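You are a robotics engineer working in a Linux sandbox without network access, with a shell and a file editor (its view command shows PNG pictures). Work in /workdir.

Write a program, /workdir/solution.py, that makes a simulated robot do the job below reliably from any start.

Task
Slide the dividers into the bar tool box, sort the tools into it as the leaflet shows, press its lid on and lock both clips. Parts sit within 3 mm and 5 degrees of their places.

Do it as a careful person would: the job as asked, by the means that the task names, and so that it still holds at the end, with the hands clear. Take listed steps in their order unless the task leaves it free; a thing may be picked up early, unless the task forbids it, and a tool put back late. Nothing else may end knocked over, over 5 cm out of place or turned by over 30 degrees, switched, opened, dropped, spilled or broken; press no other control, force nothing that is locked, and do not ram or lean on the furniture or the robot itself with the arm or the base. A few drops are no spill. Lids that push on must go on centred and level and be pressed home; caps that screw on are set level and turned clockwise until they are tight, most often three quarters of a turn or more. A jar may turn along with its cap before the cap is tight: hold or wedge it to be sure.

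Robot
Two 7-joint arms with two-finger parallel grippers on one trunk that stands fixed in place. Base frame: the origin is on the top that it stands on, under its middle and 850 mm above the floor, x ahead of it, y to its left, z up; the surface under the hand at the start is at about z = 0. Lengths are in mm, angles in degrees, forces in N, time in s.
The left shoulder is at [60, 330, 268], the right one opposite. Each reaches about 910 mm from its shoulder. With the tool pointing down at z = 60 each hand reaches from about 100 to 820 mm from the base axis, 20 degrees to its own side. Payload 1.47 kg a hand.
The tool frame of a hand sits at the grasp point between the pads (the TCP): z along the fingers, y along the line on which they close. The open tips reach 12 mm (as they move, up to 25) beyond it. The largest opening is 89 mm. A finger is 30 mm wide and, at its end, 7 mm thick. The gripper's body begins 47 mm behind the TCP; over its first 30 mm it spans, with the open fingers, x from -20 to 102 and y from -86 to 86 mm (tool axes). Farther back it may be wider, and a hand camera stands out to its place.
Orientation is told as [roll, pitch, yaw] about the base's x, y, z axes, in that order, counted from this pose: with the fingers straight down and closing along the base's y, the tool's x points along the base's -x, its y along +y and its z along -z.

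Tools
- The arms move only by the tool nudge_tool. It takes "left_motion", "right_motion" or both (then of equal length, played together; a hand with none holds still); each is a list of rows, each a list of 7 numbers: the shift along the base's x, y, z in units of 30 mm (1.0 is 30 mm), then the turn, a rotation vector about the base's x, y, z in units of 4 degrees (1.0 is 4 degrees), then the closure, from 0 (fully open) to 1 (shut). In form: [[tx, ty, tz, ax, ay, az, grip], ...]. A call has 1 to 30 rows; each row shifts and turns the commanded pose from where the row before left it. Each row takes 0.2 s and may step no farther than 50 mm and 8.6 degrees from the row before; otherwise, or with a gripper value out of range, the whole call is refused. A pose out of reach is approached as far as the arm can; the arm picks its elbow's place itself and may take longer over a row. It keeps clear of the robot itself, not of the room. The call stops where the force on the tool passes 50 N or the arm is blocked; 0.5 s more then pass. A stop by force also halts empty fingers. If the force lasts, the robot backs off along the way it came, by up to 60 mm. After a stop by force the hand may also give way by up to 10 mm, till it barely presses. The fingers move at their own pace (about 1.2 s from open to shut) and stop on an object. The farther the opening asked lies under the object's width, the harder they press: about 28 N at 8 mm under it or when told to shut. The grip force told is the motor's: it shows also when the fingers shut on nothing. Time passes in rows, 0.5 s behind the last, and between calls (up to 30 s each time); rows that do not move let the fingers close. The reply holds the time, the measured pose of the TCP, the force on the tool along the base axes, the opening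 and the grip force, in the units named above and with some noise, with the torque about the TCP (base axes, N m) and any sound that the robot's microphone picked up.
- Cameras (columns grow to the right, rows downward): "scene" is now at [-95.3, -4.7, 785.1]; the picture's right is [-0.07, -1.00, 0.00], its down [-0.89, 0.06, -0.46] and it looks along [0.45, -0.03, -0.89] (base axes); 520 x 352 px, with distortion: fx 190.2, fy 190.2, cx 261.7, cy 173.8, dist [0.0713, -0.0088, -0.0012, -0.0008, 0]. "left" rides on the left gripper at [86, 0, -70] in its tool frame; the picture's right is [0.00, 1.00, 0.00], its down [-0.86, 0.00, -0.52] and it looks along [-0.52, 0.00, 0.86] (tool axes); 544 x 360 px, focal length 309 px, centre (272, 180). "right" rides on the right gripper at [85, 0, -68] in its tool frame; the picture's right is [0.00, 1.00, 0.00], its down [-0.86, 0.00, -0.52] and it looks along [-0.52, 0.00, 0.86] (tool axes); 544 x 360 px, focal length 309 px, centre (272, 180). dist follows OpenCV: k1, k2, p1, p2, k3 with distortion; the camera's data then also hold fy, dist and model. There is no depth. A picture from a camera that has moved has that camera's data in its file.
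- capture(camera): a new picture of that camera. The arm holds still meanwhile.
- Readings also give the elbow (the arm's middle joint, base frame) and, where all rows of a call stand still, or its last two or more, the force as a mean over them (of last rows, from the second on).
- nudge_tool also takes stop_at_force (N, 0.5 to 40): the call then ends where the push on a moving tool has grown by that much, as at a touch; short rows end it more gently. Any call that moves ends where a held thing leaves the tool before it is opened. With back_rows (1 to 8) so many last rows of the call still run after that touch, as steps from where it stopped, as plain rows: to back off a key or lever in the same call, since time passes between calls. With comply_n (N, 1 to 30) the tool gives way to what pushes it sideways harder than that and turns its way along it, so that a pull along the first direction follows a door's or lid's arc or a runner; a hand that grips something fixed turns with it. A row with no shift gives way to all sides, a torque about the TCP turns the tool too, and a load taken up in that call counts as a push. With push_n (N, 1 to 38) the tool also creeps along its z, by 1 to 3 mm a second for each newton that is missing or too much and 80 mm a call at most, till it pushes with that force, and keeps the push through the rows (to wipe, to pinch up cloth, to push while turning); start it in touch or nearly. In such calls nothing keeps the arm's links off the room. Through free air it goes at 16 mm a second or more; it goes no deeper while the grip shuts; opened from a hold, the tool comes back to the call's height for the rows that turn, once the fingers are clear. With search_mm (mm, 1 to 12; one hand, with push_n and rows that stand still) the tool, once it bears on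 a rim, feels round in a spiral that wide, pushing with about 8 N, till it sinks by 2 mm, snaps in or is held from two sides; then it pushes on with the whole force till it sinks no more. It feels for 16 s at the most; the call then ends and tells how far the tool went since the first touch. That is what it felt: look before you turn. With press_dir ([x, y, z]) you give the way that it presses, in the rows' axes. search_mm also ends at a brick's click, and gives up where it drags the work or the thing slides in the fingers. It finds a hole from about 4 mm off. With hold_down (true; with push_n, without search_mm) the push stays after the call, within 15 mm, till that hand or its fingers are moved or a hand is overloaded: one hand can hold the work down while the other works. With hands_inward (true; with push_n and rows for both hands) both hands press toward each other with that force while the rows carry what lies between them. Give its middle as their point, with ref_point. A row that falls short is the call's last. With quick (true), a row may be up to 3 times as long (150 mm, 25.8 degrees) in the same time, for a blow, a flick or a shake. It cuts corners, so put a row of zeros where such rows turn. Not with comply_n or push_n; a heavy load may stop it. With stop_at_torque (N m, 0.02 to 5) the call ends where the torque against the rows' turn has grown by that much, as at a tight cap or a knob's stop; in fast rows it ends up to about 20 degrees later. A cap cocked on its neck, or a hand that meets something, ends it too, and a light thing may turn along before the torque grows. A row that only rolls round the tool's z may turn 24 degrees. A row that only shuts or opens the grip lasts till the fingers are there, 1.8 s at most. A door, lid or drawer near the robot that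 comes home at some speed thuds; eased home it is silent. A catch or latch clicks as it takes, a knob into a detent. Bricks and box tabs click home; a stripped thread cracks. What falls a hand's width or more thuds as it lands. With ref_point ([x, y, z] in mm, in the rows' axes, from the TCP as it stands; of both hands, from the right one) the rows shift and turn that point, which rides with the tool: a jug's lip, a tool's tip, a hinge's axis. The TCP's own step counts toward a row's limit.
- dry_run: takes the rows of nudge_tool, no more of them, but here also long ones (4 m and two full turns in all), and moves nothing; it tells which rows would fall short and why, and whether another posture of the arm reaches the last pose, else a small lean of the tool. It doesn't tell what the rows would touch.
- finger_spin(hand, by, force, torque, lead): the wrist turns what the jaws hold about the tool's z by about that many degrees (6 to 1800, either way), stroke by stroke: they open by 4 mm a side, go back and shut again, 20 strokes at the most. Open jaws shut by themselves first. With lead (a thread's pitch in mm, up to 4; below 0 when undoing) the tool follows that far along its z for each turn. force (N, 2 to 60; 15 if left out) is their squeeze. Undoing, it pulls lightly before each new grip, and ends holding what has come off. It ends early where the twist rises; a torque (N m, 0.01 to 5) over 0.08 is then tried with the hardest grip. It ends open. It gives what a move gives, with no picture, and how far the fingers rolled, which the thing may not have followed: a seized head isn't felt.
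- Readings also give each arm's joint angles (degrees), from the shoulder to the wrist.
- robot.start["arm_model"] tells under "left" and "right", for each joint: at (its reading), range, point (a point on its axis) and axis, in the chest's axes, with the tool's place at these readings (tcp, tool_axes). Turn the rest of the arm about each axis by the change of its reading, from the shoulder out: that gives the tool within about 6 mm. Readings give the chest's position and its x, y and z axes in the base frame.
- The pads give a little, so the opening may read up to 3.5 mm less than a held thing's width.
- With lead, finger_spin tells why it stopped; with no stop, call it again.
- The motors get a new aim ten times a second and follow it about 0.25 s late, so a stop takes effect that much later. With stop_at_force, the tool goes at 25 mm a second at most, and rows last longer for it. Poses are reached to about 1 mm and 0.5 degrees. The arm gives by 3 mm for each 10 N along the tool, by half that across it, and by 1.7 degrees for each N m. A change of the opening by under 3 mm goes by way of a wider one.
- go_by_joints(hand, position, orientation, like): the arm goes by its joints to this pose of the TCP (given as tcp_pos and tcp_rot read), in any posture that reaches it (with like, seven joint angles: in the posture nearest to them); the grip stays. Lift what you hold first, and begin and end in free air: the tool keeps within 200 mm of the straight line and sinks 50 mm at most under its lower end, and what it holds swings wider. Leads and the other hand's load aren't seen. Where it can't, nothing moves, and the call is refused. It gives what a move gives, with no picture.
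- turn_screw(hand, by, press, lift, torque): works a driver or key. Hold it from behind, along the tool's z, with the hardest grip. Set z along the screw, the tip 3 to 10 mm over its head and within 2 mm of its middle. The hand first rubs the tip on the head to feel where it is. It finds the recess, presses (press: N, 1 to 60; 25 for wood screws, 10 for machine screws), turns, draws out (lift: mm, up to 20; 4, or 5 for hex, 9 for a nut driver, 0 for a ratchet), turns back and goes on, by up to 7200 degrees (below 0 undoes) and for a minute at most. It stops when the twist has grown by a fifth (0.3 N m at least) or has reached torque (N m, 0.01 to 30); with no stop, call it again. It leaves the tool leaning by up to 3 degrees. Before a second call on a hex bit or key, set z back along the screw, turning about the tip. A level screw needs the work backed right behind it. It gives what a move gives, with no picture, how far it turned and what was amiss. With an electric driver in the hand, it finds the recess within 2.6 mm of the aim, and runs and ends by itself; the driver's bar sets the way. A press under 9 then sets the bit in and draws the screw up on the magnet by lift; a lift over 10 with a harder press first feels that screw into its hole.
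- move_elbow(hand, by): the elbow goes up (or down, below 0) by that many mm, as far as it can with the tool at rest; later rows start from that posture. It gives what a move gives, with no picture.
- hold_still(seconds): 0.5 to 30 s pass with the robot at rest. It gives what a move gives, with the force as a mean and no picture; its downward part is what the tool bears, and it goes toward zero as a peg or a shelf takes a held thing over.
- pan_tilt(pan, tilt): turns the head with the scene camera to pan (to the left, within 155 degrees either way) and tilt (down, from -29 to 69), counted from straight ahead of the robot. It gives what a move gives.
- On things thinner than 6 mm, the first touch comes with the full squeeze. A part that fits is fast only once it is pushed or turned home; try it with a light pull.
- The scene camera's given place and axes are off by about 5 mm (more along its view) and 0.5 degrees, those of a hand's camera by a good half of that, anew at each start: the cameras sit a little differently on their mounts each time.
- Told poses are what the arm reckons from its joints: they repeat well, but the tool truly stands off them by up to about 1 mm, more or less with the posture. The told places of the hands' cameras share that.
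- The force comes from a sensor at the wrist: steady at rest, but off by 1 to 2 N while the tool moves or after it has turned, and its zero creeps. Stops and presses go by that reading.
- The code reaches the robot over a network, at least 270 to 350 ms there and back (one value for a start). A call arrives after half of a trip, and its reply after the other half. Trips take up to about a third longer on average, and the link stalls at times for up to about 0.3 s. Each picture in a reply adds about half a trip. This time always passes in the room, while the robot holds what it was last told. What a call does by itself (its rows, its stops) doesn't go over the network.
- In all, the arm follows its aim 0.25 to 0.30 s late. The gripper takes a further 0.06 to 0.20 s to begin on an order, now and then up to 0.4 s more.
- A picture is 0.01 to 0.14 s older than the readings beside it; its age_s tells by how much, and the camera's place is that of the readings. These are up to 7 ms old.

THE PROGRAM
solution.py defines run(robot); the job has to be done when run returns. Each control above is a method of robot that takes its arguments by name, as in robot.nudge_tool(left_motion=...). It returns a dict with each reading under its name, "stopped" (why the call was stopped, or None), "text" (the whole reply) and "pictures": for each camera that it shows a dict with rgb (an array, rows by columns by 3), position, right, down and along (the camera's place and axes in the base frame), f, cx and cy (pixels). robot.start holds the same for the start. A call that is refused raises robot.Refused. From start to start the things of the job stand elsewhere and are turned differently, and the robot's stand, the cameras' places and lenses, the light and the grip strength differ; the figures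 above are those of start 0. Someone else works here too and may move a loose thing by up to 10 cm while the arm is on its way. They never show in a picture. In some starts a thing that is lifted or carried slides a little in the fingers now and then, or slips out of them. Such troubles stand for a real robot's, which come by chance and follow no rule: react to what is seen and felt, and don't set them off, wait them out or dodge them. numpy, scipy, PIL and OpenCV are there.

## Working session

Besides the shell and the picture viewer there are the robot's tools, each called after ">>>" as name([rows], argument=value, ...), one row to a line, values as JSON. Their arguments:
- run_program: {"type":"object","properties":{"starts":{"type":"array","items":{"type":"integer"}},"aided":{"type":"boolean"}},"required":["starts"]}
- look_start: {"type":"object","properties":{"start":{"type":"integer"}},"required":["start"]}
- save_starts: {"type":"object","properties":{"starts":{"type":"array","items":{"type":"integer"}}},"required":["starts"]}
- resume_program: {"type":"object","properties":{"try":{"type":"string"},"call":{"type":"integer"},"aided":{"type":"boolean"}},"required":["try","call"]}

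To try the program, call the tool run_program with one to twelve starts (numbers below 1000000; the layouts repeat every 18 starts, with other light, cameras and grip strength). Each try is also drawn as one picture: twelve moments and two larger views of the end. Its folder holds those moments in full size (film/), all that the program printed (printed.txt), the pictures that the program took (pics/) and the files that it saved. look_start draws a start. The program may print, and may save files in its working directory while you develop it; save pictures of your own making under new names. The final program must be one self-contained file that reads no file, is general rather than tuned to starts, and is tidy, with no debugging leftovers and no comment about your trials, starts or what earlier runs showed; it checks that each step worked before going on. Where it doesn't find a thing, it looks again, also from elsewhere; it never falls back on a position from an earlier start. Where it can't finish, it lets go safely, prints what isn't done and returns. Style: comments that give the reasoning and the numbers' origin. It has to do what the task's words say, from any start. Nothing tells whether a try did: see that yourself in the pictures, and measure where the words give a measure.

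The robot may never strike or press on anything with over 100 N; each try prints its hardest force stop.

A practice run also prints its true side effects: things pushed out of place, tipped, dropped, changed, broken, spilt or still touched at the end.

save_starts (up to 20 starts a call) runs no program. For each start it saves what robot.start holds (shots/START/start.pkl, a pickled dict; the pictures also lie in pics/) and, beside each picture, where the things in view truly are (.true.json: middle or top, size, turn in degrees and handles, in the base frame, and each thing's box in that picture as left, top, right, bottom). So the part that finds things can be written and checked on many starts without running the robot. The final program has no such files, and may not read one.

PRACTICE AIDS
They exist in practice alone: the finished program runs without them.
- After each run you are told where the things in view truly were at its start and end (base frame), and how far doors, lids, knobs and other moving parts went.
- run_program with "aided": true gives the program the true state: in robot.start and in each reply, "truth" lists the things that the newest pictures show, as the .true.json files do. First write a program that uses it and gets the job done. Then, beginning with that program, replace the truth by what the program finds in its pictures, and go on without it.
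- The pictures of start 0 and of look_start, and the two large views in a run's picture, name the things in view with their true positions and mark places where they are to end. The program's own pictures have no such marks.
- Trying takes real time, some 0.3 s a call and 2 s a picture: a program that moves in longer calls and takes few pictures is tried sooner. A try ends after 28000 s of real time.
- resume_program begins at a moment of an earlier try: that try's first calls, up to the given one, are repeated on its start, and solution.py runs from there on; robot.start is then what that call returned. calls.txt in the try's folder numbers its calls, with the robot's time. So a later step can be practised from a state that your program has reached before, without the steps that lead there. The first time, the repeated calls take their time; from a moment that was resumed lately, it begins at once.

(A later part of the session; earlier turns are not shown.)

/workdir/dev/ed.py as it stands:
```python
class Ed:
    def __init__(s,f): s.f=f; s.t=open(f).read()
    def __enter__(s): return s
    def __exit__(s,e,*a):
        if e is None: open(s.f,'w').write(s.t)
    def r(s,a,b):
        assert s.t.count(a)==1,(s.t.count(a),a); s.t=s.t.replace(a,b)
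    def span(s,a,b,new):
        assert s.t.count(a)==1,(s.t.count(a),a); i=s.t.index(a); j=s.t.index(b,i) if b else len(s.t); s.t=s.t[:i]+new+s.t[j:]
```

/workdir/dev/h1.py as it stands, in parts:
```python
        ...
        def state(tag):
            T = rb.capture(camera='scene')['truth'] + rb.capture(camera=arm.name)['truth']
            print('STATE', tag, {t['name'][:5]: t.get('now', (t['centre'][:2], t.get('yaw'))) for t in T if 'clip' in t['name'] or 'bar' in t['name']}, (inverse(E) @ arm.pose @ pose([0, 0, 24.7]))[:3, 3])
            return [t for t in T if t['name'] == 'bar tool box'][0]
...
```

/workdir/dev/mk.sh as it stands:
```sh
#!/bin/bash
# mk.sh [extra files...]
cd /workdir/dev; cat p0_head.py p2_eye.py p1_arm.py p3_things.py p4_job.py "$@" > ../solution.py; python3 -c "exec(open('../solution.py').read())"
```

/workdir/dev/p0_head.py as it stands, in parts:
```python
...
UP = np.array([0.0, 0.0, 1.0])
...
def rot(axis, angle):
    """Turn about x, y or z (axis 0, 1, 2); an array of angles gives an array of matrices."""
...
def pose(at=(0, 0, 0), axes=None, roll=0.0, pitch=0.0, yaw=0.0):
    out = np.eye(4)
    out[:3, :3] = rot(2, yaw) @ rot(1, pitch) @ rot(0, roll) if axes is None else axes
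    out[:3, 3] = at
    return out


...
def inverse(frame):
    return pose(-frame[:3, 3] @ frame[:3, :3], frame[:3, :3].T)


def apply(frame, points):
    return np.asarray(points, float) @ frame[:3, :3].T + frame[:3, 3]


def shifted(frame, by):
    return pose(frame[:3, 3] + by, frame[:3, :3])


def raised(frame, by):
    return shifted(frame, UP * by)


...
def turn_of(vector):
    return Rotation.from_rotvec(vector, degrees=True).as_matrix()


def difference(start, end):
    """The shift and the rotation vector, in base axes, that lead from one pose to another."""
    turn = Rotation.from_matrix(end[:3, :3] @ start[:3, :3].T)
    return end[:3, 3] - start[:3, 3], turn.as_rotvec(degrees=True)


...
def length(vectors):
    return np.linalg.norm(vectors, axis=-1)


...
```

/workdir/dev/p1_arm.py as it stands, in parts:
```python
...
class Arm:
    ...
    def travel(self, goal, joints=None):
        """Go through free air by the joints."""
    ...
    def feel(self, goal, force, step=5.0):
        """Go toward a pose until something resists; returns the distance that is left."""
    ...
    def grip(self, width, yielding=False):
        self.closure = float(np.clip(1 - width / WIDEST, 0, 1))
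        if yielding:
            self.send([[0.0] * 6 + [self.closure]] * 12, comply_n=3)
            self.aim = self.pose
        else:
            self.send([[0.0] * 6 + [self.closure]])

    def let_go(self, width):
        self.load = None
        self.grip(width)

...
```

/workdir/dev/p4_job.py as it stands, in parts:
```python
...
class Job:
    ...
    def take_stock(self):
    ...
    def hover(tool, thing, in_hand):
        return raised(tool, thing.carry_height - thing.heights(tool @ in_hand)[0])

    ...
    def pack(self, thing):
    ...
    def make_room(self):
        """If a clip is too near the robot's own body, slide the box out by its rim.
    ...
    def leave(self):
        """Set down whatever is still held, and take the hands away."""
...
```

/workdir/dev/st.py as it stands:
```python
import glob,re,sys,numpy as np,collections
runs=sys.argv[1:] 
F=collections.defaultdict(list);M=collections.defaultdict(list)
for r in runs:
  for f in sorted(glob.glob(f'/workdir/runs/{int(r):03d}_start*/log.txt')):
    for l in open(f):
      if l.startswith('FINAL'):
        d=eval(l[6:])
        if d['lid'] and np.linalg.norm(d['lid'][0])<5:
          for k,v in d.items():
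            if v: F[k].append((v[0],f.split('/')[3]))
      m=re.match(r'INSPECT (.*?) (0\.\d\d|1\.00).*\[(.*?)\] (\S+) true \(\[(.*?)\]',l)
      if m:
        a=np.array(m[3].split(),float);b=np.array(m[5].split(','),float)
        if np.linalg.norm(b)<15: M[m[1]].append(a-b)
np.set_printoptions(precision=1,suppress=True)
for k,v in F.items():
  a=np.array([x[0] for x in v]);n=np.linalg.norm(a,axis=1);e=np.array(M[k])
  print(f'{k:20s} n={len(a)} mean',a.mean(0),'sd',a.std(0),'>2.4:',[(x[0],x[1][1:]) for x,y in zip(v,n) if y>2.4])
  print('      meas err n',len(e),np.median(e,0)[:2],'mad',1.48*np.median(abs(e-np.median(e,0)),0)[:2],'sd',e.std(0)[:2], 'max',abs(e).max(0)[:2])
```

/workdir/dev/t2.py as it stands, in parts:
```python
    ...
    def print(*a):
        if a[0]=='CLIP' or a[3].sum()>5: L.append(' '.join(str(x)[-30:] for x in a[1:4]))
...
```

>>> run_program(starts=[66,68,77,80,81,82,85,87,86,98], aided=true)

```text
start 66: the program ran to its end; ended at 1088 s after 529 calls; force stops 0; side effects: none; picture: runs/041_start66/film.png
truly, at the start (base frame, mm): bar tool box middle [394.0, -154.0, 43.0], turned -80.0 degrees; long divider middle [345.0, 271.0, 34.0], turned 0.0 degrees; cross divider middle [420.0, 231.0, 34.0], turned 0.0 degrees; cross divider middle [270.0, 231.0, 34.0], turned 0.0 degrees; short divider middle [250.0, 191.0, 34.0], turned 0.0 degrees; sticker roll middle [317.0, 65.0, 26.0], turned -56.0 degrees; spare charger middle [40.0, 131.0, 29.0], turned 57.0 degrees; cased whisk middle [425.0, 169.0, 59.0], turned -155.0 degrees; straw bundle middle [338.0, -352.0, 15.0], turned -3.0 degrees; straw bundle middle [322.0, -389.0, 15.0], turned -3.0 degrees; small measuring cup middle [153.0, -69.0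, 24.0], turned 131.0 degrees; small measuring cup middle [224.0, 64.0, 30.0], turned 79.0 degrees; small measuring cup middle [574.0, 205.0, 24.0], turned 114.0 degrees; tool box lid middle [323.0, -509.0, 24.0], turned -3.0 degrees; right lid clip middle [418.0, -291.0, 58.0], turned to 149.6 degrees (shut 0.0, open 150.0); left lid clip middle [370.0, -18.0, 58.0], turned to 149.6 degrees (shut 0.0, open 150.0)
truly, at the end (base frame, mm): bar tool box middle [392.0, -149.0, 43.0], turned -83.0 degrees; long divider middle [433.0, -143.0, 32.0], turned 97.0 degrees; cross divider middle [362.0, -112.0, 32.0], turned 8.0 degrees; cross divider middle [372.0, -192.0, 32.0], turned 8.0 degrees; short divider middle [357.0, -71.0, 32.0], turned 97.0 degrees; sticker roll middle [324.0, -75.0, 24.0], turned -159.0 degrees; spare charger middle [390.0, -68.0, 33.0], turned -83.0 degrees; cased whisk middle [378.0, -232.0, 31.0], turned 101.0 degrees; straw bundle middle [451.0, -141.0, 13.0], turned -83.0 degrees; straw bundle middle [471.0, -139.0, 13.0], turned 97.0 degrees; small measuring cup middle [368.0, -152.0, 56.0], turned 121.0 degrees; small measuring cup middle [367.0, -152.0, 42.0], turned 104.0 degrees; small measuring cup middle [367.0, -152.0, 28.0], turned -6.0 degrees; tool box lid middle [392.0, -149.0, 97.0], turned 97.0 degrees; right tool tray middle [325.0, -473.0, 5.0], turned -93.0 degrees; water pitcher lid middle [616.0, 388.0, 288.0], turned -111.0 degrees
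truly, parts that move: right lid clip turns from 0 (shut) to 150 (open) degrees: 149.6 at the start, -0 to 150 on the way, -0 at the end; left lid clip turns from 0 (shut) to 150 (open) degrees: 149.6 at the start, -0 to 150 on the way, -0 at the end; middle bench drawer slides from 0 (shut) to 340 (open) mm: 0 at the start, 0 to 0 on the way, 0 at the end

start 68: the program ran to its end; ended at 1329 s after 622 calls; force stops 0; side effects: none; picture: runs/041_start68/film.png
truly, at the start (base frame, mm): bar tool box middle [203.0, -126.0, 43.0], turned -177.0 degrees; long divider middle [295.0, 321.0, 34.0], turned 0.0 degrees; cross divider middle [370.0, 281.0, 34.0], turned 0.0 degrees; cross divider middle [220.0, 281.0, 34.0], turned 0.0 degrees; short divider middle [200.0, 241.0, 34.0], turned 0.0 degrees; sticker roll middle [193.0, 158.0, 26.0], turned 34.0 degrees; spare charger middle [392.0, -69.0, 29.0], turned -75.0 degrees; cased whisk middle [28.0, 203.0, 53.0], turned 99.0 degrees; straw bundle middle [293.0, -274.0, 15.0], turned -2.0 degrees; straw bundle middle [278.0, -311.0, 15.0], turned -2.0 degrees; small measuring cup middle [235.0, 390.0, 24.0], turned -37.0 degrees; small measuring cup middle [182.0, 25.0, 24.0], turned -92.0 degrees; small measuring cup middle [427.0, 215.0, 30.0], turned 139.0 degrees; tool box lid middle [279.0, -431.0, 24.0], turned -2.0 degrees; left tool tray middle [295.0, 205.0, 10.0], turned -90.0 degrees; tool box leaflet middle [596.0, -122.0, 133.0], turned -90.0 degrees
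truly, at the end (base frame, mm): bar tool box middle [237.0, -116.0, 43.0], turned 163.0 degrees; long divider middle [226.0, -155.0, 32.0], turned -17.0 degrees; cross divider middle [283.0, -103.0, 32.0], turned -107.0 degrees; cross divider middle [206.0, -80.0, 32.0], turned 73.0 degrees; short divider middle [322.0, -116.0, 32.0], turned 163.0 degrees; sticker roll middle [331.0, -84.0, 24.0], turned -73.0 degrees; spare charger middle [313.0, -146.0, 33.0], turned 163.0 degrees; cased whisk middle [168.0, -67.0, 31.0], turned 163.0 degrees; straw bundle middle [219.0, -172.0, 13.0], turned -18.0 degrees; straw bundle middle [214.0, -191.0, 13.0], turned 162.0 degrees; small measuring cup middle [245.0, -92.0, 56.0], turned -54.0 degrees; small measuring cup middle [245.0, -92.0, 42.0], turned -18.0 degrees; small measuring cup middle [245.0, -91.0, 28.0], turned 138.0 degrees; tool box lid middle [237.0, -116.0, 97.0], turned -17.0 degrees; water pitcher lid middle [566.0, 438.0, 288.0], turned -111.0 degrees; right tool tray middle [280.0, -395.0, 5.0], turned -92.0 degrees
truly, parts that move: left lid clip turns from 0 (shut) to 150 (open) degrees: 149.6 at the start, -0 to 150 on the way, -0 at the end; pocket scale tare key slides from 0 (shut) to 2 (open) mm: -0 at the start, -0 to -0 on the way, -0 at the end; right lid clip turns from 0 (shut) to 150 (open) degrees: 149.6 at the start, -0 to 150 on the way, -0 at the end; left bench drawer slides from 0 (shut) to 340 (open) mm: 0 at the start, 0 to 0 on the way, 0 at the end

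start 77: the program ran to its end; ended at 1113 s after 530 calls; force stops 0; side effects: none; picture: runs/041_start77/film.png
truly, at the start (base frame, mm): bar tool box middle [358.0, -161.0, 43.0], turned -95.0 degrees; long divider middle [345.0, 271.0, 34.0], turned 0.0 degrees; cross divider middle [420.0, 231.0, 34.0], turned 0.0 degrees; cross divider middle [270.0, 231.0, 34.0], turned 0.0 degrees; short divider middle [250.0, 191.0, 34.0], turned 0.0 degrees; sticker roll middle [79.0, -128.0, 20.0], turned -57.0 degrees; spare charger middle [502.0, -154.0, 29.0], turned 119.0 degrees; cased whisk middle [568.0, 166.0, 53.0], turned -149.0 degrees; straw bundle middle [339.0, -355.0, 15.0], turned 3.0 degrees; straw bundle middle [327.0, -394.0, 15.0], turned 3.0 degrees; small measuring cup middle [109.0, 60.0, 24.0], turned -146.0 degrees; small measuring cup middle [316.0, 360.0, 24.0], turned -93.0 degrees; small measuring cup middle [462.0, 36.0, 30.0], turned -40.0 degrees; tool box lid middle [340.0, -514.0, 24.0], turned 3.0 degrees; right lid clip middle [346.0, -299.0, 58.0], turned to 149.6 degrees (shut 0.0, open 150.0); left lid clip middle [370.0, -23.0, 58.0], turned to 149.6 degrees (shut 0.0, open 150.0)
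truly, at the end (base frame, mm): bar tool box middle [361.0, -174.0, 43.0], turned -95.0 degrees; long divider middle [403.0, -176.0, 32.0], turned 85.0 degrees; cross divider middle [339.0, -131.0, 32.0], turned 176.0 degrees; cross divider middle [333.0, -212.0, 32.0], turned -4.0 degrees; short divider middle [343.0, -91.0, 32.0], turned 86.0 degrees; sticker roll middle [311.0, -89.0, 24.0], turned 173.0 degrees; spare charger middle [377.0, -93.0, 33.0], turned 85.0 degrees; cased whisk middle [329.0, -252.0, 31.0], turned 86.0 degrees; straw bundle middle [421.0, -179.0, 13.0], turned 85.0 degrees; straw bundle middle [441.0, -181.0, 13.0], turned 85.0 degrees; small measuring cup middle [336.0, -172.0, 56.0], turned -95.0 degrees; small measuring cup middle [336.0, -171.0, 42.0], turned -170.0 degrees; small measuring cup middle [336.0, -170.0, 28.0], turned -11.0 degrees; tool box lid middle [361.0, -174.0, 97.0], turned 85.0 degrees; right lid clip middle [351.0, -302.0, 85.0], turned to -0.0 degrees (shut 0.0, open 150.0); right tool tray middle [338.0, -478.0, 5.0], turned -87.0 degrees
truly, parts that move: right lid clip turns from 0 (shut) to 150 (open) degrees: 149.6 at the start, -0 to 150 on the way, -0 at the end; left lid clip turns from 0 (shut) to 150 (open) degrees: 149.6 at the start, -0 to 150 on the way, -0 at the end

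start 80: the program ran to its end; ended at 1144 s after 541 calls; force stops 0; side effects: none; picture: runs/041_start80/film.png
truly, at the start (base frame, mm): bar tool box middle [246.0, -59.0, 43.0], turned 146.0 degrees; long divider middle [345.0, 371.0, 34.0], turned 0.0 degrees; cross divider middle [420.0, 331.0, 34.0], turned 0.0 degrees; cross divider middle [270.0, 331.0, 34.0], turned 0.0 degrees; short divider middle [250.0, 291.0, 34.0], turned 0.0 degrees; sticker roll middle [238.0, 480.0, 20.0], turned -94.0 degrees; spare charger middle [312.0, 147.0, 35.0], turned 11.0 degrees; cased whisk middle [542.0, 285.0, 53.0], turned -155.0 degrees; straw bundle middle [353.0, -253.0, 15.0], turned 0.0 degrees; straw bundle middle [339.0, -291.0, 15.0], turned 0.0 degrees; small measuring cup middle [224.0, 157.0, 30.0], turned 18.0 degrees; small measuring cup middle [458.0, 148.0, 30.0], turned 15.0 degrees; small measuring cup middle [230.0, 243.0, 30.0], turned 111.0 degrees; tool box lid middle [345.0, -411.0, 24.0], turned 0.0 degrees; left lid clip middle [361.0, -137.0, 58.0], turned to 149.6 degrees (shut 0.0, open 150.0); tool box leaflet middle [655.0, -13.0, 133.0], turned -93.0 degrees
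truly, at the end (base frame, mm): bar tool box middle [248.0, -68.0, 43.0], turned 146.0 degrees; long divider middle [226.0, -103.0, 32.0], turned -34.0 degrees; cross divider middle [296.0, -71.0, 32.0], turned -124.0 degrees; cross divider middle [229.0, -25.0, 32.0], turned -124.0 degrees; short divider middle [329.0, -94.0, 32.0], turned -34.0 degrees; sticker roll middle [348.0, -67.0, 24.0], turned 20.0 degrees; spare charger middle [310.0, -121.0, 33.0], turned -34.0 degrees; cased whisk middle [195.0, -2.0, 31.0], turned -34.0 degrees; straw bundle middle [216.0, -116.0, 13.0], turned 146.0 degrees; straw bundle middle [205.0, -135.0, 13.0], turned 146.0 degrees; small measuring cup middle [263.0, -48.0, 28.0], turned -86.0 degrees; small measuring cup middle [263.0, -48.0, 56.0], turned -1.0 degrees; small measuring cup middle [263.0, -49.0, 42.0], turned 76.0 degrees; tool box lid middle [248.0, -68.0, 97.0], turned -34.0 degrees; water pitcher lid middle [616.0, 488.0, 288.0], turned -111.0 degrees
truly, parts that move: left lid clip turns from 0 (shut) to 150 (open) degrees: 149.6 at the start, -0 to 150 on the way, -0 at the end; right lid clip turns from 0 (shut) to 150 (open) degrees: 149.6 at the start, -0 to 150 on the way, -0 at the end; left bench drawer slides from 0 (shut) to 340 (open) mm: 0 at the start, 0 to 0 on the way, 0 at the end

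start 81: the program ran to its end; ended at 1130 s after 560 calls; force stops 0; side effects: none; picture: runs/041_start81/film.png
truly, at the start (base frame, mm): bar tool box middle [379.0, -60.0, 43.0], turned 18.0 degrees; long divider middle [364.0, 355.0, 34.0], turned -3.0 degrees; cross divider middle [437.0, 311.0, 34.0], turned -3.0 degrees; cross divider middle [287.0, 319.0, 34.0], turned -3.0 degrees; short divider middle [265.0, 280.0, 34.0], turned -3.0 degrees; sticker roll middle [22.0, 197.0, 20.0], turned -141.0 degrees; spare charger middle [353.0, 444.0, 29.0], turned 155.0 degrees; cased whisk middle [135.0, 104.0, 53.0], turned -67.0 degrees; straw bundle middle [385.0, -243.0, 15.0], turned -2.0 degrees; straw bundle middle [370.0, -280.0, 15.0], turned -2.0 degrees; small measuring cup middle [248.0, 147.0, 30.0], turned -113.0 degrees; small measuring cup middle [343.0, 142.0, 30.0], turned -88.0 degrees; small measuring cup middle [444.0, 224.0, 30.0], turned -150.0 degrees; tool box lid middle [372.0, -401.0, 24.0], turned -2.0 degrees; right lid clip middle [511.0, -17.0, 58.0], turned to 149.6 degrees (shut 0.0, open 150.0); left lid clip middle [247.0, -103.0, 58.0], turned to 149.6 degrees (shut 0.0, open 150.0)
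truly, at the end (base frame, mm): bar tool box middle [380.0, -63.0, 43.0], turned 18.0 degrees; long divider middle [367.0, -24.0, 32.0], turned 18.0 degrees; cross divider middle [350.0, -100.0, 32.0], turned -72.0 degrees; cross divider middle [427.0, -76.0, 32.0], turned 108.0 degrees; short divider middle [311.0, -113.0, 32.0], turned 17.0 degrees; sticker roll middle [321.0, -144.0, 24.0], turned -50.0 degrees; spare charger middle [300.0, -79.0, 33.0], turned -162.0 degrees; cased whisk middle [465.0, -62.0, 31.0], turned -162.0 degrees; straw bundle middle [362.0, -6.0, 13.0], turned 18.0 degrees; straw bundle middle [355.0, 12.0, 13.0], turned 18.0 degrees; small measuring cup middle [387.0, -87.0, 56.0], turned -149.0 degrees; small measuring cup middle [388.0, -87.0, 42.0], turned -53.0 degrees; small measuring cup middle [387.0, -88.0, 28.0], turned 174.0 degrees; tool box lid middle [380.0, -63.0, 97.0], turned 18.0 degrees; water pitcher lid middle [616.0, 488.0, 288.0], turned -111.0 degrees
truly, parts that move: right lid clip turns from 0 (shut) to 150 (open) degrees: 149.6 at the start, -0 to 150 on the way, -0 at the end; left lid clip turns from 0 (shut) to 150 (open) degrees: 149.6 at the start, -0 to 150 on the way, -0 at the end; middle bench drawer slides from 0 (shut) to 340 (open) mm: 0 at the start, 0 to 0 on the way, 0 at the end; left bench drawer slides from 0 (shut) to 340 (open) mm: 0 at the start, 0 to 0 on the way, 0 at the end

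start 82: the program ran to its end; ended at 1074 s after 512 calls; force stops 0; side effects: none; picture: runs/041_start82/film.png
truly, at the start (base frame, mm): bar tool box middle [289.0, -200.0, 43.0], turned 170.0 degrees; long divider middle [295.0, 271.0, 34.0], turned 0.0 degrees; cross divider middle [370.0, 231.0, 34.0], turned 0.0 degrees; cross divider middle [220.0, 231.0, 34.0], turned 0.0 degrees; short divider middle [200.0, 191.0, 34.0], turned 0.0 degrees; sticker roll middle [497.0, 170.0, 20.0], turned -169.0 degrees; spare charger middle [274.0, -26.0, 29.0], turned 142.0 degrees; cased whisk middle [400.0, 145.0, 59.0], turned -90.0 degrees; straw bundle middle [296.0, -356.0, 15.0], turned 0.0 degrees; straw bundle middle [283.0, -394.0, 15.0], turned 0.0 degrees; small measuring cup middle [191.0, 90.0, 30.0], turned -159.0 degrees; small measuring cup middle [6.0, 149.0, 24.0], turned 7.0 degrees; small measuring cup middle [324.0, 353.0, 24.0], turned -84.0 degrees; tool box lid middle [289.0, -514.0, 24.0], turned 0.0 degrees; left lid clip middle [425.0, -225.0, 58.0], turned to 149.6 degrees (shut 0.0, open 150.0); tool box leaflet middle [593.0, -134.0, 133.0], turned -89.0 degrees
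truly, at the end (base frame, mm): bar tool box middle [291.0, -196.0, 43.0], turned 169.0 degrees; long divider middle [284.0, -236.0, 32.0], turned -11.0 degrees; cross divider middle [336.0, -179.0, 32.0], turned -100.0 degrees; cross divider middle [257.0, -163.0, 32.0], turned 79.0 degrees; short divider middle [376.0, -186.0, 32.0], turned -11.0 degrees; sticker roll middle [381.0, -154.0, 24.0], turned 108.0 degrees; spare charger middle [370.0, -219.0, 33.0], turned 169.0 degrees; cased whisk middle [217.0, -155.0, 31.0], turned 168.0 degrees; straw bundle middle [281.0, -255.0, 13.0], turned 169.0 degrees; straw bundle middle [275.0, -274.0, 13.0], turned 169.0 degrees; small measuring cup middle [296.0, -171.0, 28.0], turned -114.0 degrees; small measuring cup middle [297.0, -171.0, 56.0], turned 141.0 degrees; small measuring cup middle [296.0, -171.0, 42.0], turned -6.0 degrees; tool box lid middle [291.0, -196.0, 97.0], turned -11.0 degrees; water pitcher lid middle [566.0, 388.0, 288.0], turned -111.0 degrees; right tool tray middle [289.0, -478.0, 5.0], turned -90.0 degrees
truly, parts that move: left lid clip turns from 0 (shut) to 150 (open) degrees: 149.6 at the start, -0 to 150 on the way, -0 at the end; right lid clip turns from 0 (shut) to 150 (open) degrees: 149.6 at the start, -0 to 150 on the way, -0 at the end

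start 85: the program ran to its end; ended at 989 s after 493 calls; force stops 0; side effects: none; picture: runs/041_start85/film.png
truly, at the start (base frame, mm): bar tool box middle [317.0, -60.0, 43.0], turned -89.0 degrees; long divider middle [295.0, 371.0, 34.0], turned 0.0 degrees; cross divider middle [370.0, 331.0, 34.0], turned 0.0 degrees; cross divider middle [220.0, 331.0, 34.0], turned 0.0 degrees; short divider middle [200.0, 291.0, 34.0], turned 0.0 degrees; sticker roll middle [192.0, 170.0, 26.0], turned -158.0 degrees; spare charger middle [422.0, 140.0, 35.0], turned -36.0 degrees; cased whisk middle [233.0, 453.0, 53.0], turned -135.0 degrees; straw bundle middle [288.0, -239.0, 15.0], turned 2.0 degrees; straw bundle middle [275.0, -277.0, 15.0], turned 2.0 degrees; small measuring cup middle [36.0, 140.0, 24.0], turned -154.0 degrees; small measuring cup middle [285.0, 157.0, 30.0], turned -85.0 degrees; small measuring cup middle [116.0, 32.0, 24.0], turned 13.0 degrees; tool box lid middle [284.0, -397.0, 24.0], turned 2.0 degrees; left lid clip middle [315.0, 78.0, 58.0], turned to 149.5 degrees (shut 0.0, open 150.0); right lid clip middle [320.0, -199.0, 58.0], turned to 149.5 degrees (shut 0.0, open 150.0)
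truly, at the end (base frame, mm): bar tool box middle [318.0, -57.0, 43.0], turned -89.0 degrees; long divider middle [359.0, -56.0, 32.0], turned -89.0 degrees; cross divider middle [292.0, -17.0, 32.0], turned 1.0 degrees; cross divider middle [293.0, -98.0, 32.0], turned 1.0 degrees; short divider middle [292.0, 23.0, 32.0], turned -89.0 degrees; sticker roll middle [259.0, 22.0, 24.0], turned -141.0 degrees; spare charger middle [325.0, 23.0, 33.0], turned -90.0 degrees; cased whisk middle [293.0, -140.0, 31.0], turned 91.0 degrees; straw bundle middle [377.0, -57.0, 13.0], turned 90.0 degrees; straw bundle middle [397.0, -57.0, 13.0], turned 90.0 degrees; small measuring cup middle [292.0, -56.0, 56.0], turned 169.0 degrees; small measuring cup middle [292.0, -56.0, 28.0], turned -84.0 degrees; small measuring cup middle [292.0, -55.0, 42.0], turned -76.0 degrees; tool box lid middle [318.0, -57.0, 97.0], turned 91.0 degrees; water pitcher lid middle [566.0, 488.0, 288.0], turned -111.0 degrees; water pitcher middle [549.0, 494.0, 150.0], turned -111.0 degrees
truly, parts that move: left lid clip turns from 0 (shut) to 150 (open) degrees: 149.5 at the start, -0 to 150 on the way, -0 at the end; right lid clip turns from 0 (shut) to 150 (open) degrees: 149.5 at the start, -0 to 150 on the way, -0 at the end

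start 87: the program ran to its end; ended at 954 s after 470 calls; force stops 0; side effects: none; picture: runs/041_start87/film.png
truly, at the start (base frame, mm): bar tool box middle [333.0, -34.0, 43.0], turned -86.0 degrees; long divider middle [332.0, 407.0, 34.0], turned 0.0 degrees; cross divider middle [407.0, 367.0, 34.0], turned 0.0 degrees; cross divider middle [257.0, 368.0, 34.0], turned 0.0 degrees; short divider middle [237.0, 328.0, 34.0], turned 0.0 degrees; sticker roll middle [240.0, 280.0, 26.0], turned 100.0 degrees; spare charger middle [171.0, -142.0, 29.0], turned 122.0 degrees; cased whisk middle [415.0, 277.0, 59.0], turned -97.0 degrees; straw bundle middle [344.0, -256.0, 15.0], turned -3.0 degrees; straw bundle middle [329.0, -293.0, 15.0], turned -3.0 degrees; small measuring cup middle [127.0, 46.0, 24.0], turned -94.0 degrees; small measuring cup middle [266.0, 184.0, 30.0], turned -37.0 degrees; small measuring cup middle [449.0, 198.0, 30.0], turned -170.0 degrees; tool box lid middle [329.0, -413.0, 24.0], turned -3.0 degrees; left lid clip middle [325.0, 105.0, 58.0], turned to 149.5 degrees (shut 0.0, open 150.0); right lid clip middle [342.0, -172.0, 58.0], turned to 149.5 degrees (shut 0.0, open 150.0)
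truly, at the end (base frame, mm): bar tool box middle [334.0, -27.0, 43.0], turned -87.0 degrees; long divider middle [376.0, -23.0, 32.0], turned -87.0 degrees; cross divider middle [308.0, 13.0, 32.0], turned 3.0 degrees; cross divider middle [310.0, -68.0, 32.0], turned 3.0 degrees; short divider middle [306.0, 54.0, 32.0], turned -87.0 degrees; sticker roll middle [271.0, 52.0, 24.0], turned -26.0 degrees; spare charger middle [339.0, 55.0, 33.0], turned -88.0 degrees; cased whisk middle [313.0, -108.0, 31.0], turned 93.0 degrees; straw bundle middle [392.0, -23.0, 13.0], turned 93.0 degrees; straw bundle middle [412.0, -23.0, 13.0], turned 93.0 degrees; small measuring cup middle [309.0, -28.0, 42.0], turned -56.0 degrees; small measuring cup middle [308.0, -28.0, 56.0], turned -53.0 degrees; small measuring cup middle [309.0, -28.0, 28.0], turned 141.0 degrees; tool box lid middle [334.0, -27.0, 97.0], turned 93.0 degrees; water pitcher lid middle [616.0, 488.0, 288.0], turned -111.0 degrees; right tool tray middle [331.0, -377.0, 5.0], turned -93.0 degrees
truly, parts that move: left lid clip turns from 0 (shut) to 150 (open) degrees: 149.5 at the start, -0 to 150 on the way, -0 at the end; right lid clip turns from 0 (shut) to 150 (open) degrees: 149.5 at the start, -0 to 150 on the way, -0 at the end; middle bench drawer slides from 0 (shut) to 340 (open) mm: 0 at the start, 0 to 0 on the way, 0 at the end

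start 86: the program ran to its end; ended at 1430 s after 702 calls; force stops 0; side effects: none; picture: runs/041_start86/film.png
truly, at the start (base frame, mm): bar tool box middle [203.0, -126.0, 43.0], turned -177.0 degrees; long divider middle [295.0, 321.0, 34.0], turned 0.0 degrees; cross divider middle [370.0, 281.0, 34.0], turned 0.0 degrees; cross divider middle [220.0, 281.0, 34.0], turned 0.0 degrees; short divider middle [200.0, 241.0, 34.0], turned 0.0 degrees; sticker roll middle [193.0, 158.0, 26.0], turned 34.0 degrees; spare charger middle [392.0, -69.0, 29.0], turned -75.0 degrees; cased whisk middle [27.0, 203.0, 53.0], turned 99.0 degrees; straw bundle middle [293.0, -274.0, 15.0], turned -2.0 degrees; straw bundle middle [278.0, -311.0, 15.0], turned -2.0 degrees; small measuring cup middle [235.0, 390.0, 24.0], turned -37.0 degrees; small measuring cup middle [182.0, 25.0, 24.0], turned -92.0 degrees; small measuring cup middle [427.0, 215.0, 30.0], turned 139.0 degrees; tool box lid middle [279.0, -431.0, 24.0], turned -2.0 degrees; left lid clip middle [341.0, -118.0, 58.0], turned to 149.6 degrees (shut 0.0, open 150.0); tool box leaflet middle [596.0, -122.0, 133.0], turned -90.0 degrees
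truly, at the end (base frame, mm): bar tool box middle [233.0, -95.0, 43.0], turned 160.0 degrees; long divider middle [220.0, -135.0, 32.0], turned -20.0 degrees; cross divider middle [280.0, -85.0, 32.0], turned -109.0 degrees; cross divider middle [203.0, -59.0, 32.0], turned 71.0 degrees; short divider middle [318.0, -99.0, 32.0], turned 160.0 degrees; sticker roll middle [330.0, -66.0, 24.0], turned -72.0 degrees; spare charger middle [307.0, -130.0, 33.0], turned -20.0 degrees; cased whisk middle [166.0, -45.0, 31.0], turned 160.0 degrees; straw bundle middle [214.0, -151.0, 13.0], turned -20.0 degrees; straw bundle middle [205.0, -169.0, 13.0], turned 160.0 degrees; small measuring cup middle [242.0, -72.0, 56.0], turned -57.0 degrees; small measuring cup middle [243.0, -71.0, 28.0], turned -21.0 degrees; small measuring cup middle [243.0, -72.0, 42.0], turned 137.0 degrees; tool box lid middle [233.0, -95.0, 97.0], turned -20.0 degrees; water pitcher lid middle [566.0, 438.0, 288.0], turned -111.0 degrees; right tool tray middle [280.0, -397.0, 5.0], turned -93.0 degrees
truly, parts that move: left lid clip turns from 0 (shut) to 150 (open) degrees: 149.6 at the start, -0 to 150 on the way, -0 at the end; right lid clip turns from 0 (shut) to 150 (open) degrees: 149.6 at the start, -0 to 150 on the way, -0 at the end; middle bench drawer slides from 0 (shut) to 340 (open) mm: 0 at the start, 0 to 0 on the way, 0 at the end; left bench drawer slides from 0 (shut) to 340 (open) mm: 0 at the start, 0 to 0 on the way, 0 at the end

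start 98: the program ran to its end; ended at 1134 s after 527 calls; force stops 0; side effects: none; picture: runs/041_start98/film.png
truly, at the start (base frame, mm): bar tool box middle [246.0, -59.0, 43.0], turned 146.0 degrees; long divider middle [345.0, 371.0, 34.0], turned 0.0 degrees; cross divider middle [420.0, 331.0, 34.0], turned 0.0 degrees; cross divider middle [270.0, 331.0, 34.0], turned 0.0 degrees; short divider middle [250.0, 291.0, 34.0], turned 0.0 degrees; sticker roll middle [238.0, 479.0, 20.0], turned -94.0 degrees; spare charger middle [312.0, 147.0, 35.0], turned 11.0 degrees; cased whisk middle [542.0, 285.0, 53.0], turned -155.0 degrees; straw bundle middle [353.0, -253.0, 15.0], turned 0.0 degrees; straw bundle middle [339.0, -291.0, 15.0], turned 0.0 degrees; small measuring cup middle [224.0, 157.0, 30.0], turned 18.0 degrees; small measuring cup middle [458.0, 148.0, 30.0], turned 15.0 degrees; small measuring cup middle [230.0, 243.0, 30.0], turned 111.0 degrees; tool box lid middle [345.0, -411.0, 24.0], turned 0.0 degrees; left lid clip middle [361.0, -137.0, 58.0], turned to 149.6 degrees (shut 0.0, open 150.0); tool box leaflet middle [655.0, -13.0, 133.0], turned -93.0 degrees
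truly, at the end (base frame, mm): bar tool box middle [251.0, -64.0, 43.0], turned 146.0 degrees; long divider middle [229.0, -99.0, 32.0], turned -34.0 degrees; cross divider middle [299.0, -66.0, 32.0], turned -123.0 degrees; cross divider middle [231.0, -22.0, 32.0], turned -123.0 degrees; short divider middle [332.0, -88.0, 32.0], turned -33.0 degrees; sticker roll middle [351.0, -60.0, 24.0], turned 18.0 degrees; spare charger middle [314.0, -116.0, 33.0], turned -34.0 degrees; cased whisk middle [198.0, 1.0, 31.0], turned -34.0 degrees; straw bundle middle [219.0, -114.0, 13.0], turned 146.0 degrees; straw bundle middle [207.0, -131.0, 13.0], turned 146.0 degrees; small measuring cup middle [266.0, -43.0, 28.0], turned -107.0 degrees; small measuring cup middle [266.0, -44.0, 56.0], turned 17.0 degrees; small measuring cup middle [266.0, -44.0, 42.0], turned 75.0 degrees; tool box lid middle [251.0, -64.0, 97.0], turned -34.0 degrees; water pitcher lid middle [616.0, 488.0, 288.0], turned -111.0 degrees
truly, parts that move: left lid clip turns from 0 (shut) to 150 (open) degrees: 149.6 at the start, -0 to 150 on the way, -0 at the end; right lid clip turns from 0 (shut) to 150 (open) degrees: 149.6 at the start, -0 to 150 on the way, -0 at the end; left bench drawer slides from 0 (shut) to 340 (open) mm: 0 at the start, 0 to 0 on the way, 0 at the end
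```

```bash
cd /workdir/dev && cat sum.py | head -40; python3 st.py 41 | grep -v 'meas err' | cut -c1-200; cd ../runs; for d in 041_*; do echo "$d: $(grep -h 'RAISE\|VERDICT\|NOTE room\|NOTE no click\|NOTE box' $d/log.txt | cut -c1-70 | uniq -c | sed 's/^ *//; s/^1 //; s/RAISE //' | tr '\n' '|')"; done
```

```text
#!/usr/bin/env python3
# sum.py RUN [starts]: one line per step; clean steps are abbreviated
import sys, glob, re
run = int(sys.argv[1]); sel = sys.argv[2:]
for d in sorted(glob.glob(f'/workdir/runs/{run:03d}_start*'), key=lambda d: int(d.split('start')[1])):
    st = d.split('start')[1]
    if sel and st not in sel: continue
    L = open(d + '/log.txt').read().split('\n'); out = []; cur = ['stock']
    for l in L:
        l = l.replace(' divider', '').replace('-0. ', '0 ').replace('  ', ' ')
        if l.startswith('STEP'): out.append(cur); cur = [re.sub(r' cpu.*', '', l[5:]).replace(' call ', '#')]
        elif l.startswith('INSPECT'): cur.append('I' + re.sub(r'^INSPECT [a-z ]+(\d )?(\S+) [0-9. ]*', r'\2', l).replace(', ', ',').replace('true ', 't'))
        elif l.startswith('RAISE'): cur.append('!' + l[6:60])
        elif l.startswith(('HUNT', 'CLIP', 'VERDICT', 'real', 'Runtime', 'NOTE')) or 'Error' in l: cur.append(l[:260])
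        elif l.startswith('  left') and float(l.split()[1]) > 5.5: cur.append('L' + l.split()[1])
        elif 'RELAY' in l: cur.append('RELAY')
        elif 'REFUSED' in l: cur.append('REF')
    out.append(cur); print('==', st, end=' ')
    for c in out:
        D = []
        for x in c:
            if D and D[-1][0] == x: D[-1][1] += 1
            else: D.append([x, 1])
        t = '|'.join(x + (f' x{n}' if n > 1 else '') for x, n in D)
        if len(c) == 1 + (c[0] != 'stock') + (c[0][:4] == 'stic') and all(x[0] == 'I' for x in c[1:]): print('{' + c[0].replace(' ', '')[:3] + c[0][c[0].find('#'):] + (re.search(r't\(?(\[.*?\]|None)', c[-1]).group(1) if len(c) > 1 else '') + '}', end='')
        else: print('\n  ', t[:900])
long divider         n=10 mean [-1.3  0.1  0. ] sd [0.5 0.7 0. ] >2.4: []
left cross divider   n=10 mean [-0.1 -0.3  0. ] sd [0.7 0.8 0. ] >2.4: []
right cross divider  n=10 mean [-0.4 -0.1  0. ] sd [0.5 1.  0. ] >2.4: []
short divider        n=10 mean [-0.2 -0.3  0. ] sd [0.6 0.9 0. ] >2.4: []
charger              n=10 mean [-0.4 -0.3  0. ] sd [0.7 1.2 0. ] >2.4: [([-1, -3, 0], '41_start68')]
sticker roll         n=10 mean [ 0.2 -0.4  0. ] sd [1.  0.9 0. ] >2.4: []
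cup 1                n=10 mean [-0.7 -0.5  0. ] sd [0.6 0.5 0. ] >2.4: []
cup 2                n=10 mean [-0.7  0.   0. ] sd [0.8 0.4 0. ] >2.4: []
cup 3                n=10 mean [-0.6 -0.2  0. ] sd [0.5 0.6 0. ] >2.4: []
whisk                n=10 mean [-0.2 -0.1  0. ] sd [0.9 0.7 0. ] >2.4: []
white straws         n=10 mean [-0.2  0.   0. ] sd [1.  0.6 0. ] >2.4: []
black straws         n=10 mean [-0.5  0.4  0. ] sd [0.7 0.9 0. ] >2.4: []
lid                  n=10 mean [0. 0. 0.] sd [0. 0. 0.] >2.4: []
041_start66: VERDICT {} [-0.0, -0.0]|
041_start68: NoWay the right arm finds no clear way to [ 206. -162.  215.]|NoWay the left arm finds no clear way to [229. 285. 169.]|NOTE room [32.8  2.8  0. ] [  0.    0.  -20.1]|Trouble the fingers did not get down to it|VERDICT {'charger': ([-1, -3, 0], 0, 0)} [-0.0, -0.0]|
041_start77: Trouble it was not where it had been seen|VERDICT {} [-0.0, -0.0]|
041_start80: NoWay the right arm finds no clear way to [152.  73. 153.]|NoWay the right arm finds no clear way to [153.  74. 153.]|VERDICT {} [-0.0, -0.0]|
041_start81: Lost it slipped out of the right hand|2 NoWay no hand can get at the short divider|Trouble the fingers closed to 0.0 mm instead of 54.3|VERDICT {} [-0.0, -0.0]|
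041_start82: VERDICT {} [-0.0, -0.0]|
041_start85: NOTE box moved 0.61 0.53 0.24|VERDICT {} [-0.0, -0.0]|
041_start86: NoWay the right arm finds no clear way to [ 205. -163.  215.]|NoWay the left arm finds no clear way to [230. 281. 169.]|NoWay the left arm finds no clear way to [210. 241. 178.]|NOTE room [23.4 24.6  0. ] [  0.    0.  -20.4]|NOTE no click|VERDICT {} [-0.0, -0.0]|
041_start87: VERDICT {} [-0.0, -0.0]|
041_start98: NoWay the right arm finds no clear way to [157.  79. 153.]|VERDICT {} [-0.0, -0.0]|
```

```bash
cd /workdir/dev && ./sum.py 41 68 81 86 | grep -v '^$' | cut -c1-520 | grep -i 'charger\|short\|clip\|whisk\|=='; grep -n 'whisk call' ../runs/041_start86/log.txt | head -2
```

```text
== 68 
   charger#172|I0.93[ 3. -1.8 0 ] 0.6 t([3,-3,0],0,0)|I0.90[ 0.5 -1.6 0 ] 0.1 t([0,-2,0],0,-1)
   whisk#388|REF|L10.6|I0.88[ 9.6 -2.1 0 ] 0.8 t([9,-2,0],90,1)|!Trouble the fingers did not get down to it|I0.91[ 7.8 -1.9 0 ] 0.5 t([8,-1,0],90,1)|I0.91[-0.2 -1.3 0 ] 0.2 t([-1,-1,0],90,0)
   right clip#531|CLIP True right 14.7 1 [ 0. -12.]
   left clip#565|CLIP True left 2.4 1 [0. 0.]|VERDICT {'charger': ([-1, -3, 0], 0, 0)} [-0.0, -0.0]|real 1994 cpu 78
== 81 {stok}{lon#44[1,0,0]}
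   short#137|!Lost it slipped out of the right hand|HUNT short|NOTE exam 0.97 [315 257 16] err [ 0 -2 0] 73/108|!NoWay no hand can get at the short|L10.1|!NoWay no hand can get at the short|NOTE exam 0.97 [315 254 15] err [-1 -1 0] 80/107|RELAY|!Trouble the fingers closed to 0.0 mm instead of 54.3|RELAY|NOTE exam 0.95 [321 236  8] err [1 1 0] 90/90|RELAY|NOTE handed left 6.8 [-14.5  0.  31.4]|I0.87[ 0. -1.  1.3] 0.9 t([-1,0,0],180,0)
   charger#214|I0.87[-2.4 -1.  0. ] 3.5 t([-1,-2,0],0,0)|I0.88[ 1.4 -0.2 0. ] 2.4 t([1,-1,0],0,0)
   whisk#373|L9.9|I0.86[-1.3 -1.9 0 ] 2.6 t([-1,-2,0],90,-3)|I0.85[-0.2 1. 0 ] 0.5 t([-1,1,0],90,1)
   charger#456|I0.90[ 1.7 -1.9 0 ] 2.8 t([2,-1,0],0,1)|L22.4|I0.89[ 0.8 0.1 0 ] 1.7 t([0,1,0],0,0)
   right clip#502|CLIP True left 3.1 1 [0. 0.]
   left clip#528|CLIP True left 2.3 -1 [0. 0.]|VERDICT {} [-0.0, -0.0]|real 1718 cpu 68
== 86 
   short#145|REF x12|!NoWay the left arm finds no clear way to [210. 241. 17|I0.91[ 0.1 -4.1 0.5] 3.3 t([1,-1,0],0,0)|I0.90[0 -0.5 0.5] 0.0 t([1,-1,0],0,0)|I0.88[0 -0.8 0.4] 0.5 t([-1,0,0],0,-1)
   charger#206|I0.92[-1.9 -0.8 0 ] 0.1 t([-3,-2,0],0,0)|I0.92[ 1.1 -0.3 0 ] 0.1 t([0,-1,0],0,-1)
   whisk#372|REF x2|L10.5|I0.88[-0.9 -2.5 0 ] 2.8 t([-2,-3,0],90,-3)|I0.88[-5.6 0. 0 ] 0.3 t([-6,0,0],90,0)|I0.88[ 2.7 0.1 0 ] 0.4 t([3,1,0],90,0)|I0.88[-2.6 -0.1 0 ] 0.3 t([-3,0,0],90,0)|I0.88[-0.1 0.2 0 ] 0.2 t([-1,1,0],90,0)
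   right clip#561|CLIP True left 16.4 1 [0. 0.]|REF x4|NOTE no click|CLIP False left 15.2 1 [0. 0.]|REF x2
   left clip#623|CLIP True right 2.5 1 [0. 0.]|VERDICT {} [-0.0, -0.0]|real 2165 cpu 98
525:STEP whisk call 372 cpu 56
740:STEP whisk call 532 cpu 70
```

```bash
cd /workdir/dev && cat > e3.py <<'E'
from ed import Ed
with Ed('p4_job.py') as e:
    e.r('''    def make_room(self):
        """If a clip is too near the robot's own body, slide the box out by its rim.

        It stays well within the 50 mm and 30 degrees by which things may end out of place.
''','''    def make_room(self, home):
        """If a clip is too near the robot's own body, slide the box out by its rim.

        It stays well within the 50 mm and 30 degrees by which things may end off their `home`.
''')
    e.r('''        frames = [shifted(origin, rot(2, toward)''','''        if length(difference(home, origin)[0]) > 40:    # someone else has put it here
            home = origin
        frames = [shifted(home, rot(2, toward)''')
    e.r('''        *contents, lid = self.things
        for thing in contents:
            if isinstance(thing, Whisk):    # it would roll if the box were moved later
                self.make_room()
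''','''        home = self.box.pose
        *contents, lid = self.things
        for thing in contents:
            if isinstance(thing, Whisk):    # it would roll if the box were moved later
                self.make_room(home)
''')
with Ed('fake.py') as e: e.r('job.make_room()','job.make_room(b)')
with Ed('dbg.py') as e:
    e.r("lambda j: setattr(SPY, 'b0', j.box.pose), lambda r, j:","lambda j, h: setattr(SPY, 'b0', j.box.pose), lambda r, j, h:")
    e.r("    if HOOK: HOOK()\n","""    if HOOK: HOOK()
    _do = Job.do
    def do(job):
        try: _do(job)
        except Exception as e:
            if not isinstance(e, Trouble): traceback.print_exc(file=spy.log); print('CRASH', traceback.format_exc()[-200:], file=out)
            raise
    Job.do = do
""")
E
python3 e3.py; cat > h7.py <<'E'

MAXCALLS = 1100; MAXHUNTS = 20
def HOOK():
    # things fall out of the hand at any stage, once each; no clips
    carry = Job.carry; state = {}
    def dropping(job, th, hold, where):
        if not state:
            rng = state['rng'] = np.random.default_rng(int(job.box.pose[0, 3] * 1000)); T = job.things
            state['todo'] = [t for t in T if rng.random() < PDROP.get(t.name[:4], .55)]
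        if any(th is t for t in state['todo']):
            state['todo'] = [t for t in state['todo'] if t is not th]; arm = hold.arm; rng = state['rng']; ph = rng.random()
            tool = job.hover(hold.tool(where), th, hold.in_hand); d, r = difference(arm.aim, tool); f = rng.uniform(0, 1)
            try:
                if ph < PH[0]: arm.feel(raised(arm.pose, -70 * f), 3, 8)
                elif ph < PH[1]: arm.travel(pose(arm.aim[:3, 3] + f * d, turn_of(f * r) @ arm.aim[:3, :3]))
                else: carry(job, th, hold, where); arm.feel(raised(arm.pose, -80 * f), 3, 8)
            except NoWay: pass
            p = (arm.pose @ hold.in_hand)[:3, 3]
            print('NOTE DROP', 'lift' if ph < PH[0] else 'trav' if ph < PH[1] else 'desc', apply(inverse(job.box.pose), p).round())
            load = arm.load; arm.let_go(arm.width + 10); arm.load = load; arm.grip(th.squeeze_to)
        return carry(job, th, hold, where)
    Job.carry = dropping
    def do(job):
        job.take_stock()
        for th in job.things:
            try: job.pack(th)
            except Trouble as e:
                print('NOTE GAVE UP', e); job.leave()
                if th is job.things[0]: break
            if not state.get('todo', 1): break
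    Job.do = do
PDROP = {'long': .3, 'left': .3, 'righ': .3, 'cup ': .4, 'char': .7, 'stic': .7, 'whis': .7, 'whit': .7, 'blac': .7}; PH = (.15, .75)
E
bash mk.sh dbg.py h7.py; cat sumd.py
```

```text
#!/usr/bin/env python3
# sumd.py RUN [starts]: compact view of drop runs; only steps with trouble
import sys, glob, re
run = int(sys.argv[1]); sel = sys.argv[2:]
for d in sorted(glob.glob(f'/workdir/runs/{run:03d}_start*')):
    st = d.split('start')[1]
    if sel and st not in sel: continue
    ok = []
    for part in open(d + '/log.txt').read().split('\nSTEP ')[1:]:
        L = part.split('\n'); name = re.sub(r' cpu.*', '', L[0]).replace(' call ', '#').replace(' divider', ''); C = []
        if 'RAISE' not in part: continue
        if 'GAVE UP' not in part and 'too many' not in part: ok.append(name + '(%d)' % part.count('RAISE')); continue
        for l in L:
            l = re.sub(r'\s+', ' ', l).replace('[ ', '[')
            if l.startswith('NOTE exam'): C.append('e' + l[11:].replace(' err ', ''))
            elif l.startswith('RAISE'): C.append('!' + ' '.join(l.split()[2:8]))
            elif l.startswith(' left') and float(l.split()[1]) > 5.5: C.append('L' + l.split()[1])
            elif l.startswith('CHOOSE'): C.append('C' + ' '.join(l.split()[-6:]).replace('divider ', '').replace('grasp ', ''))
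            elif l.startswith('NOTE handed'): C.append('handed')
        D = list(dict.fromkeys(C)); print(st, name, '|'.join(x + (f' x{C.count(x)}' if C.count(x) > 1 else '') for x in D)[:650])
    print('==', st, 'ok:', *ok)
```

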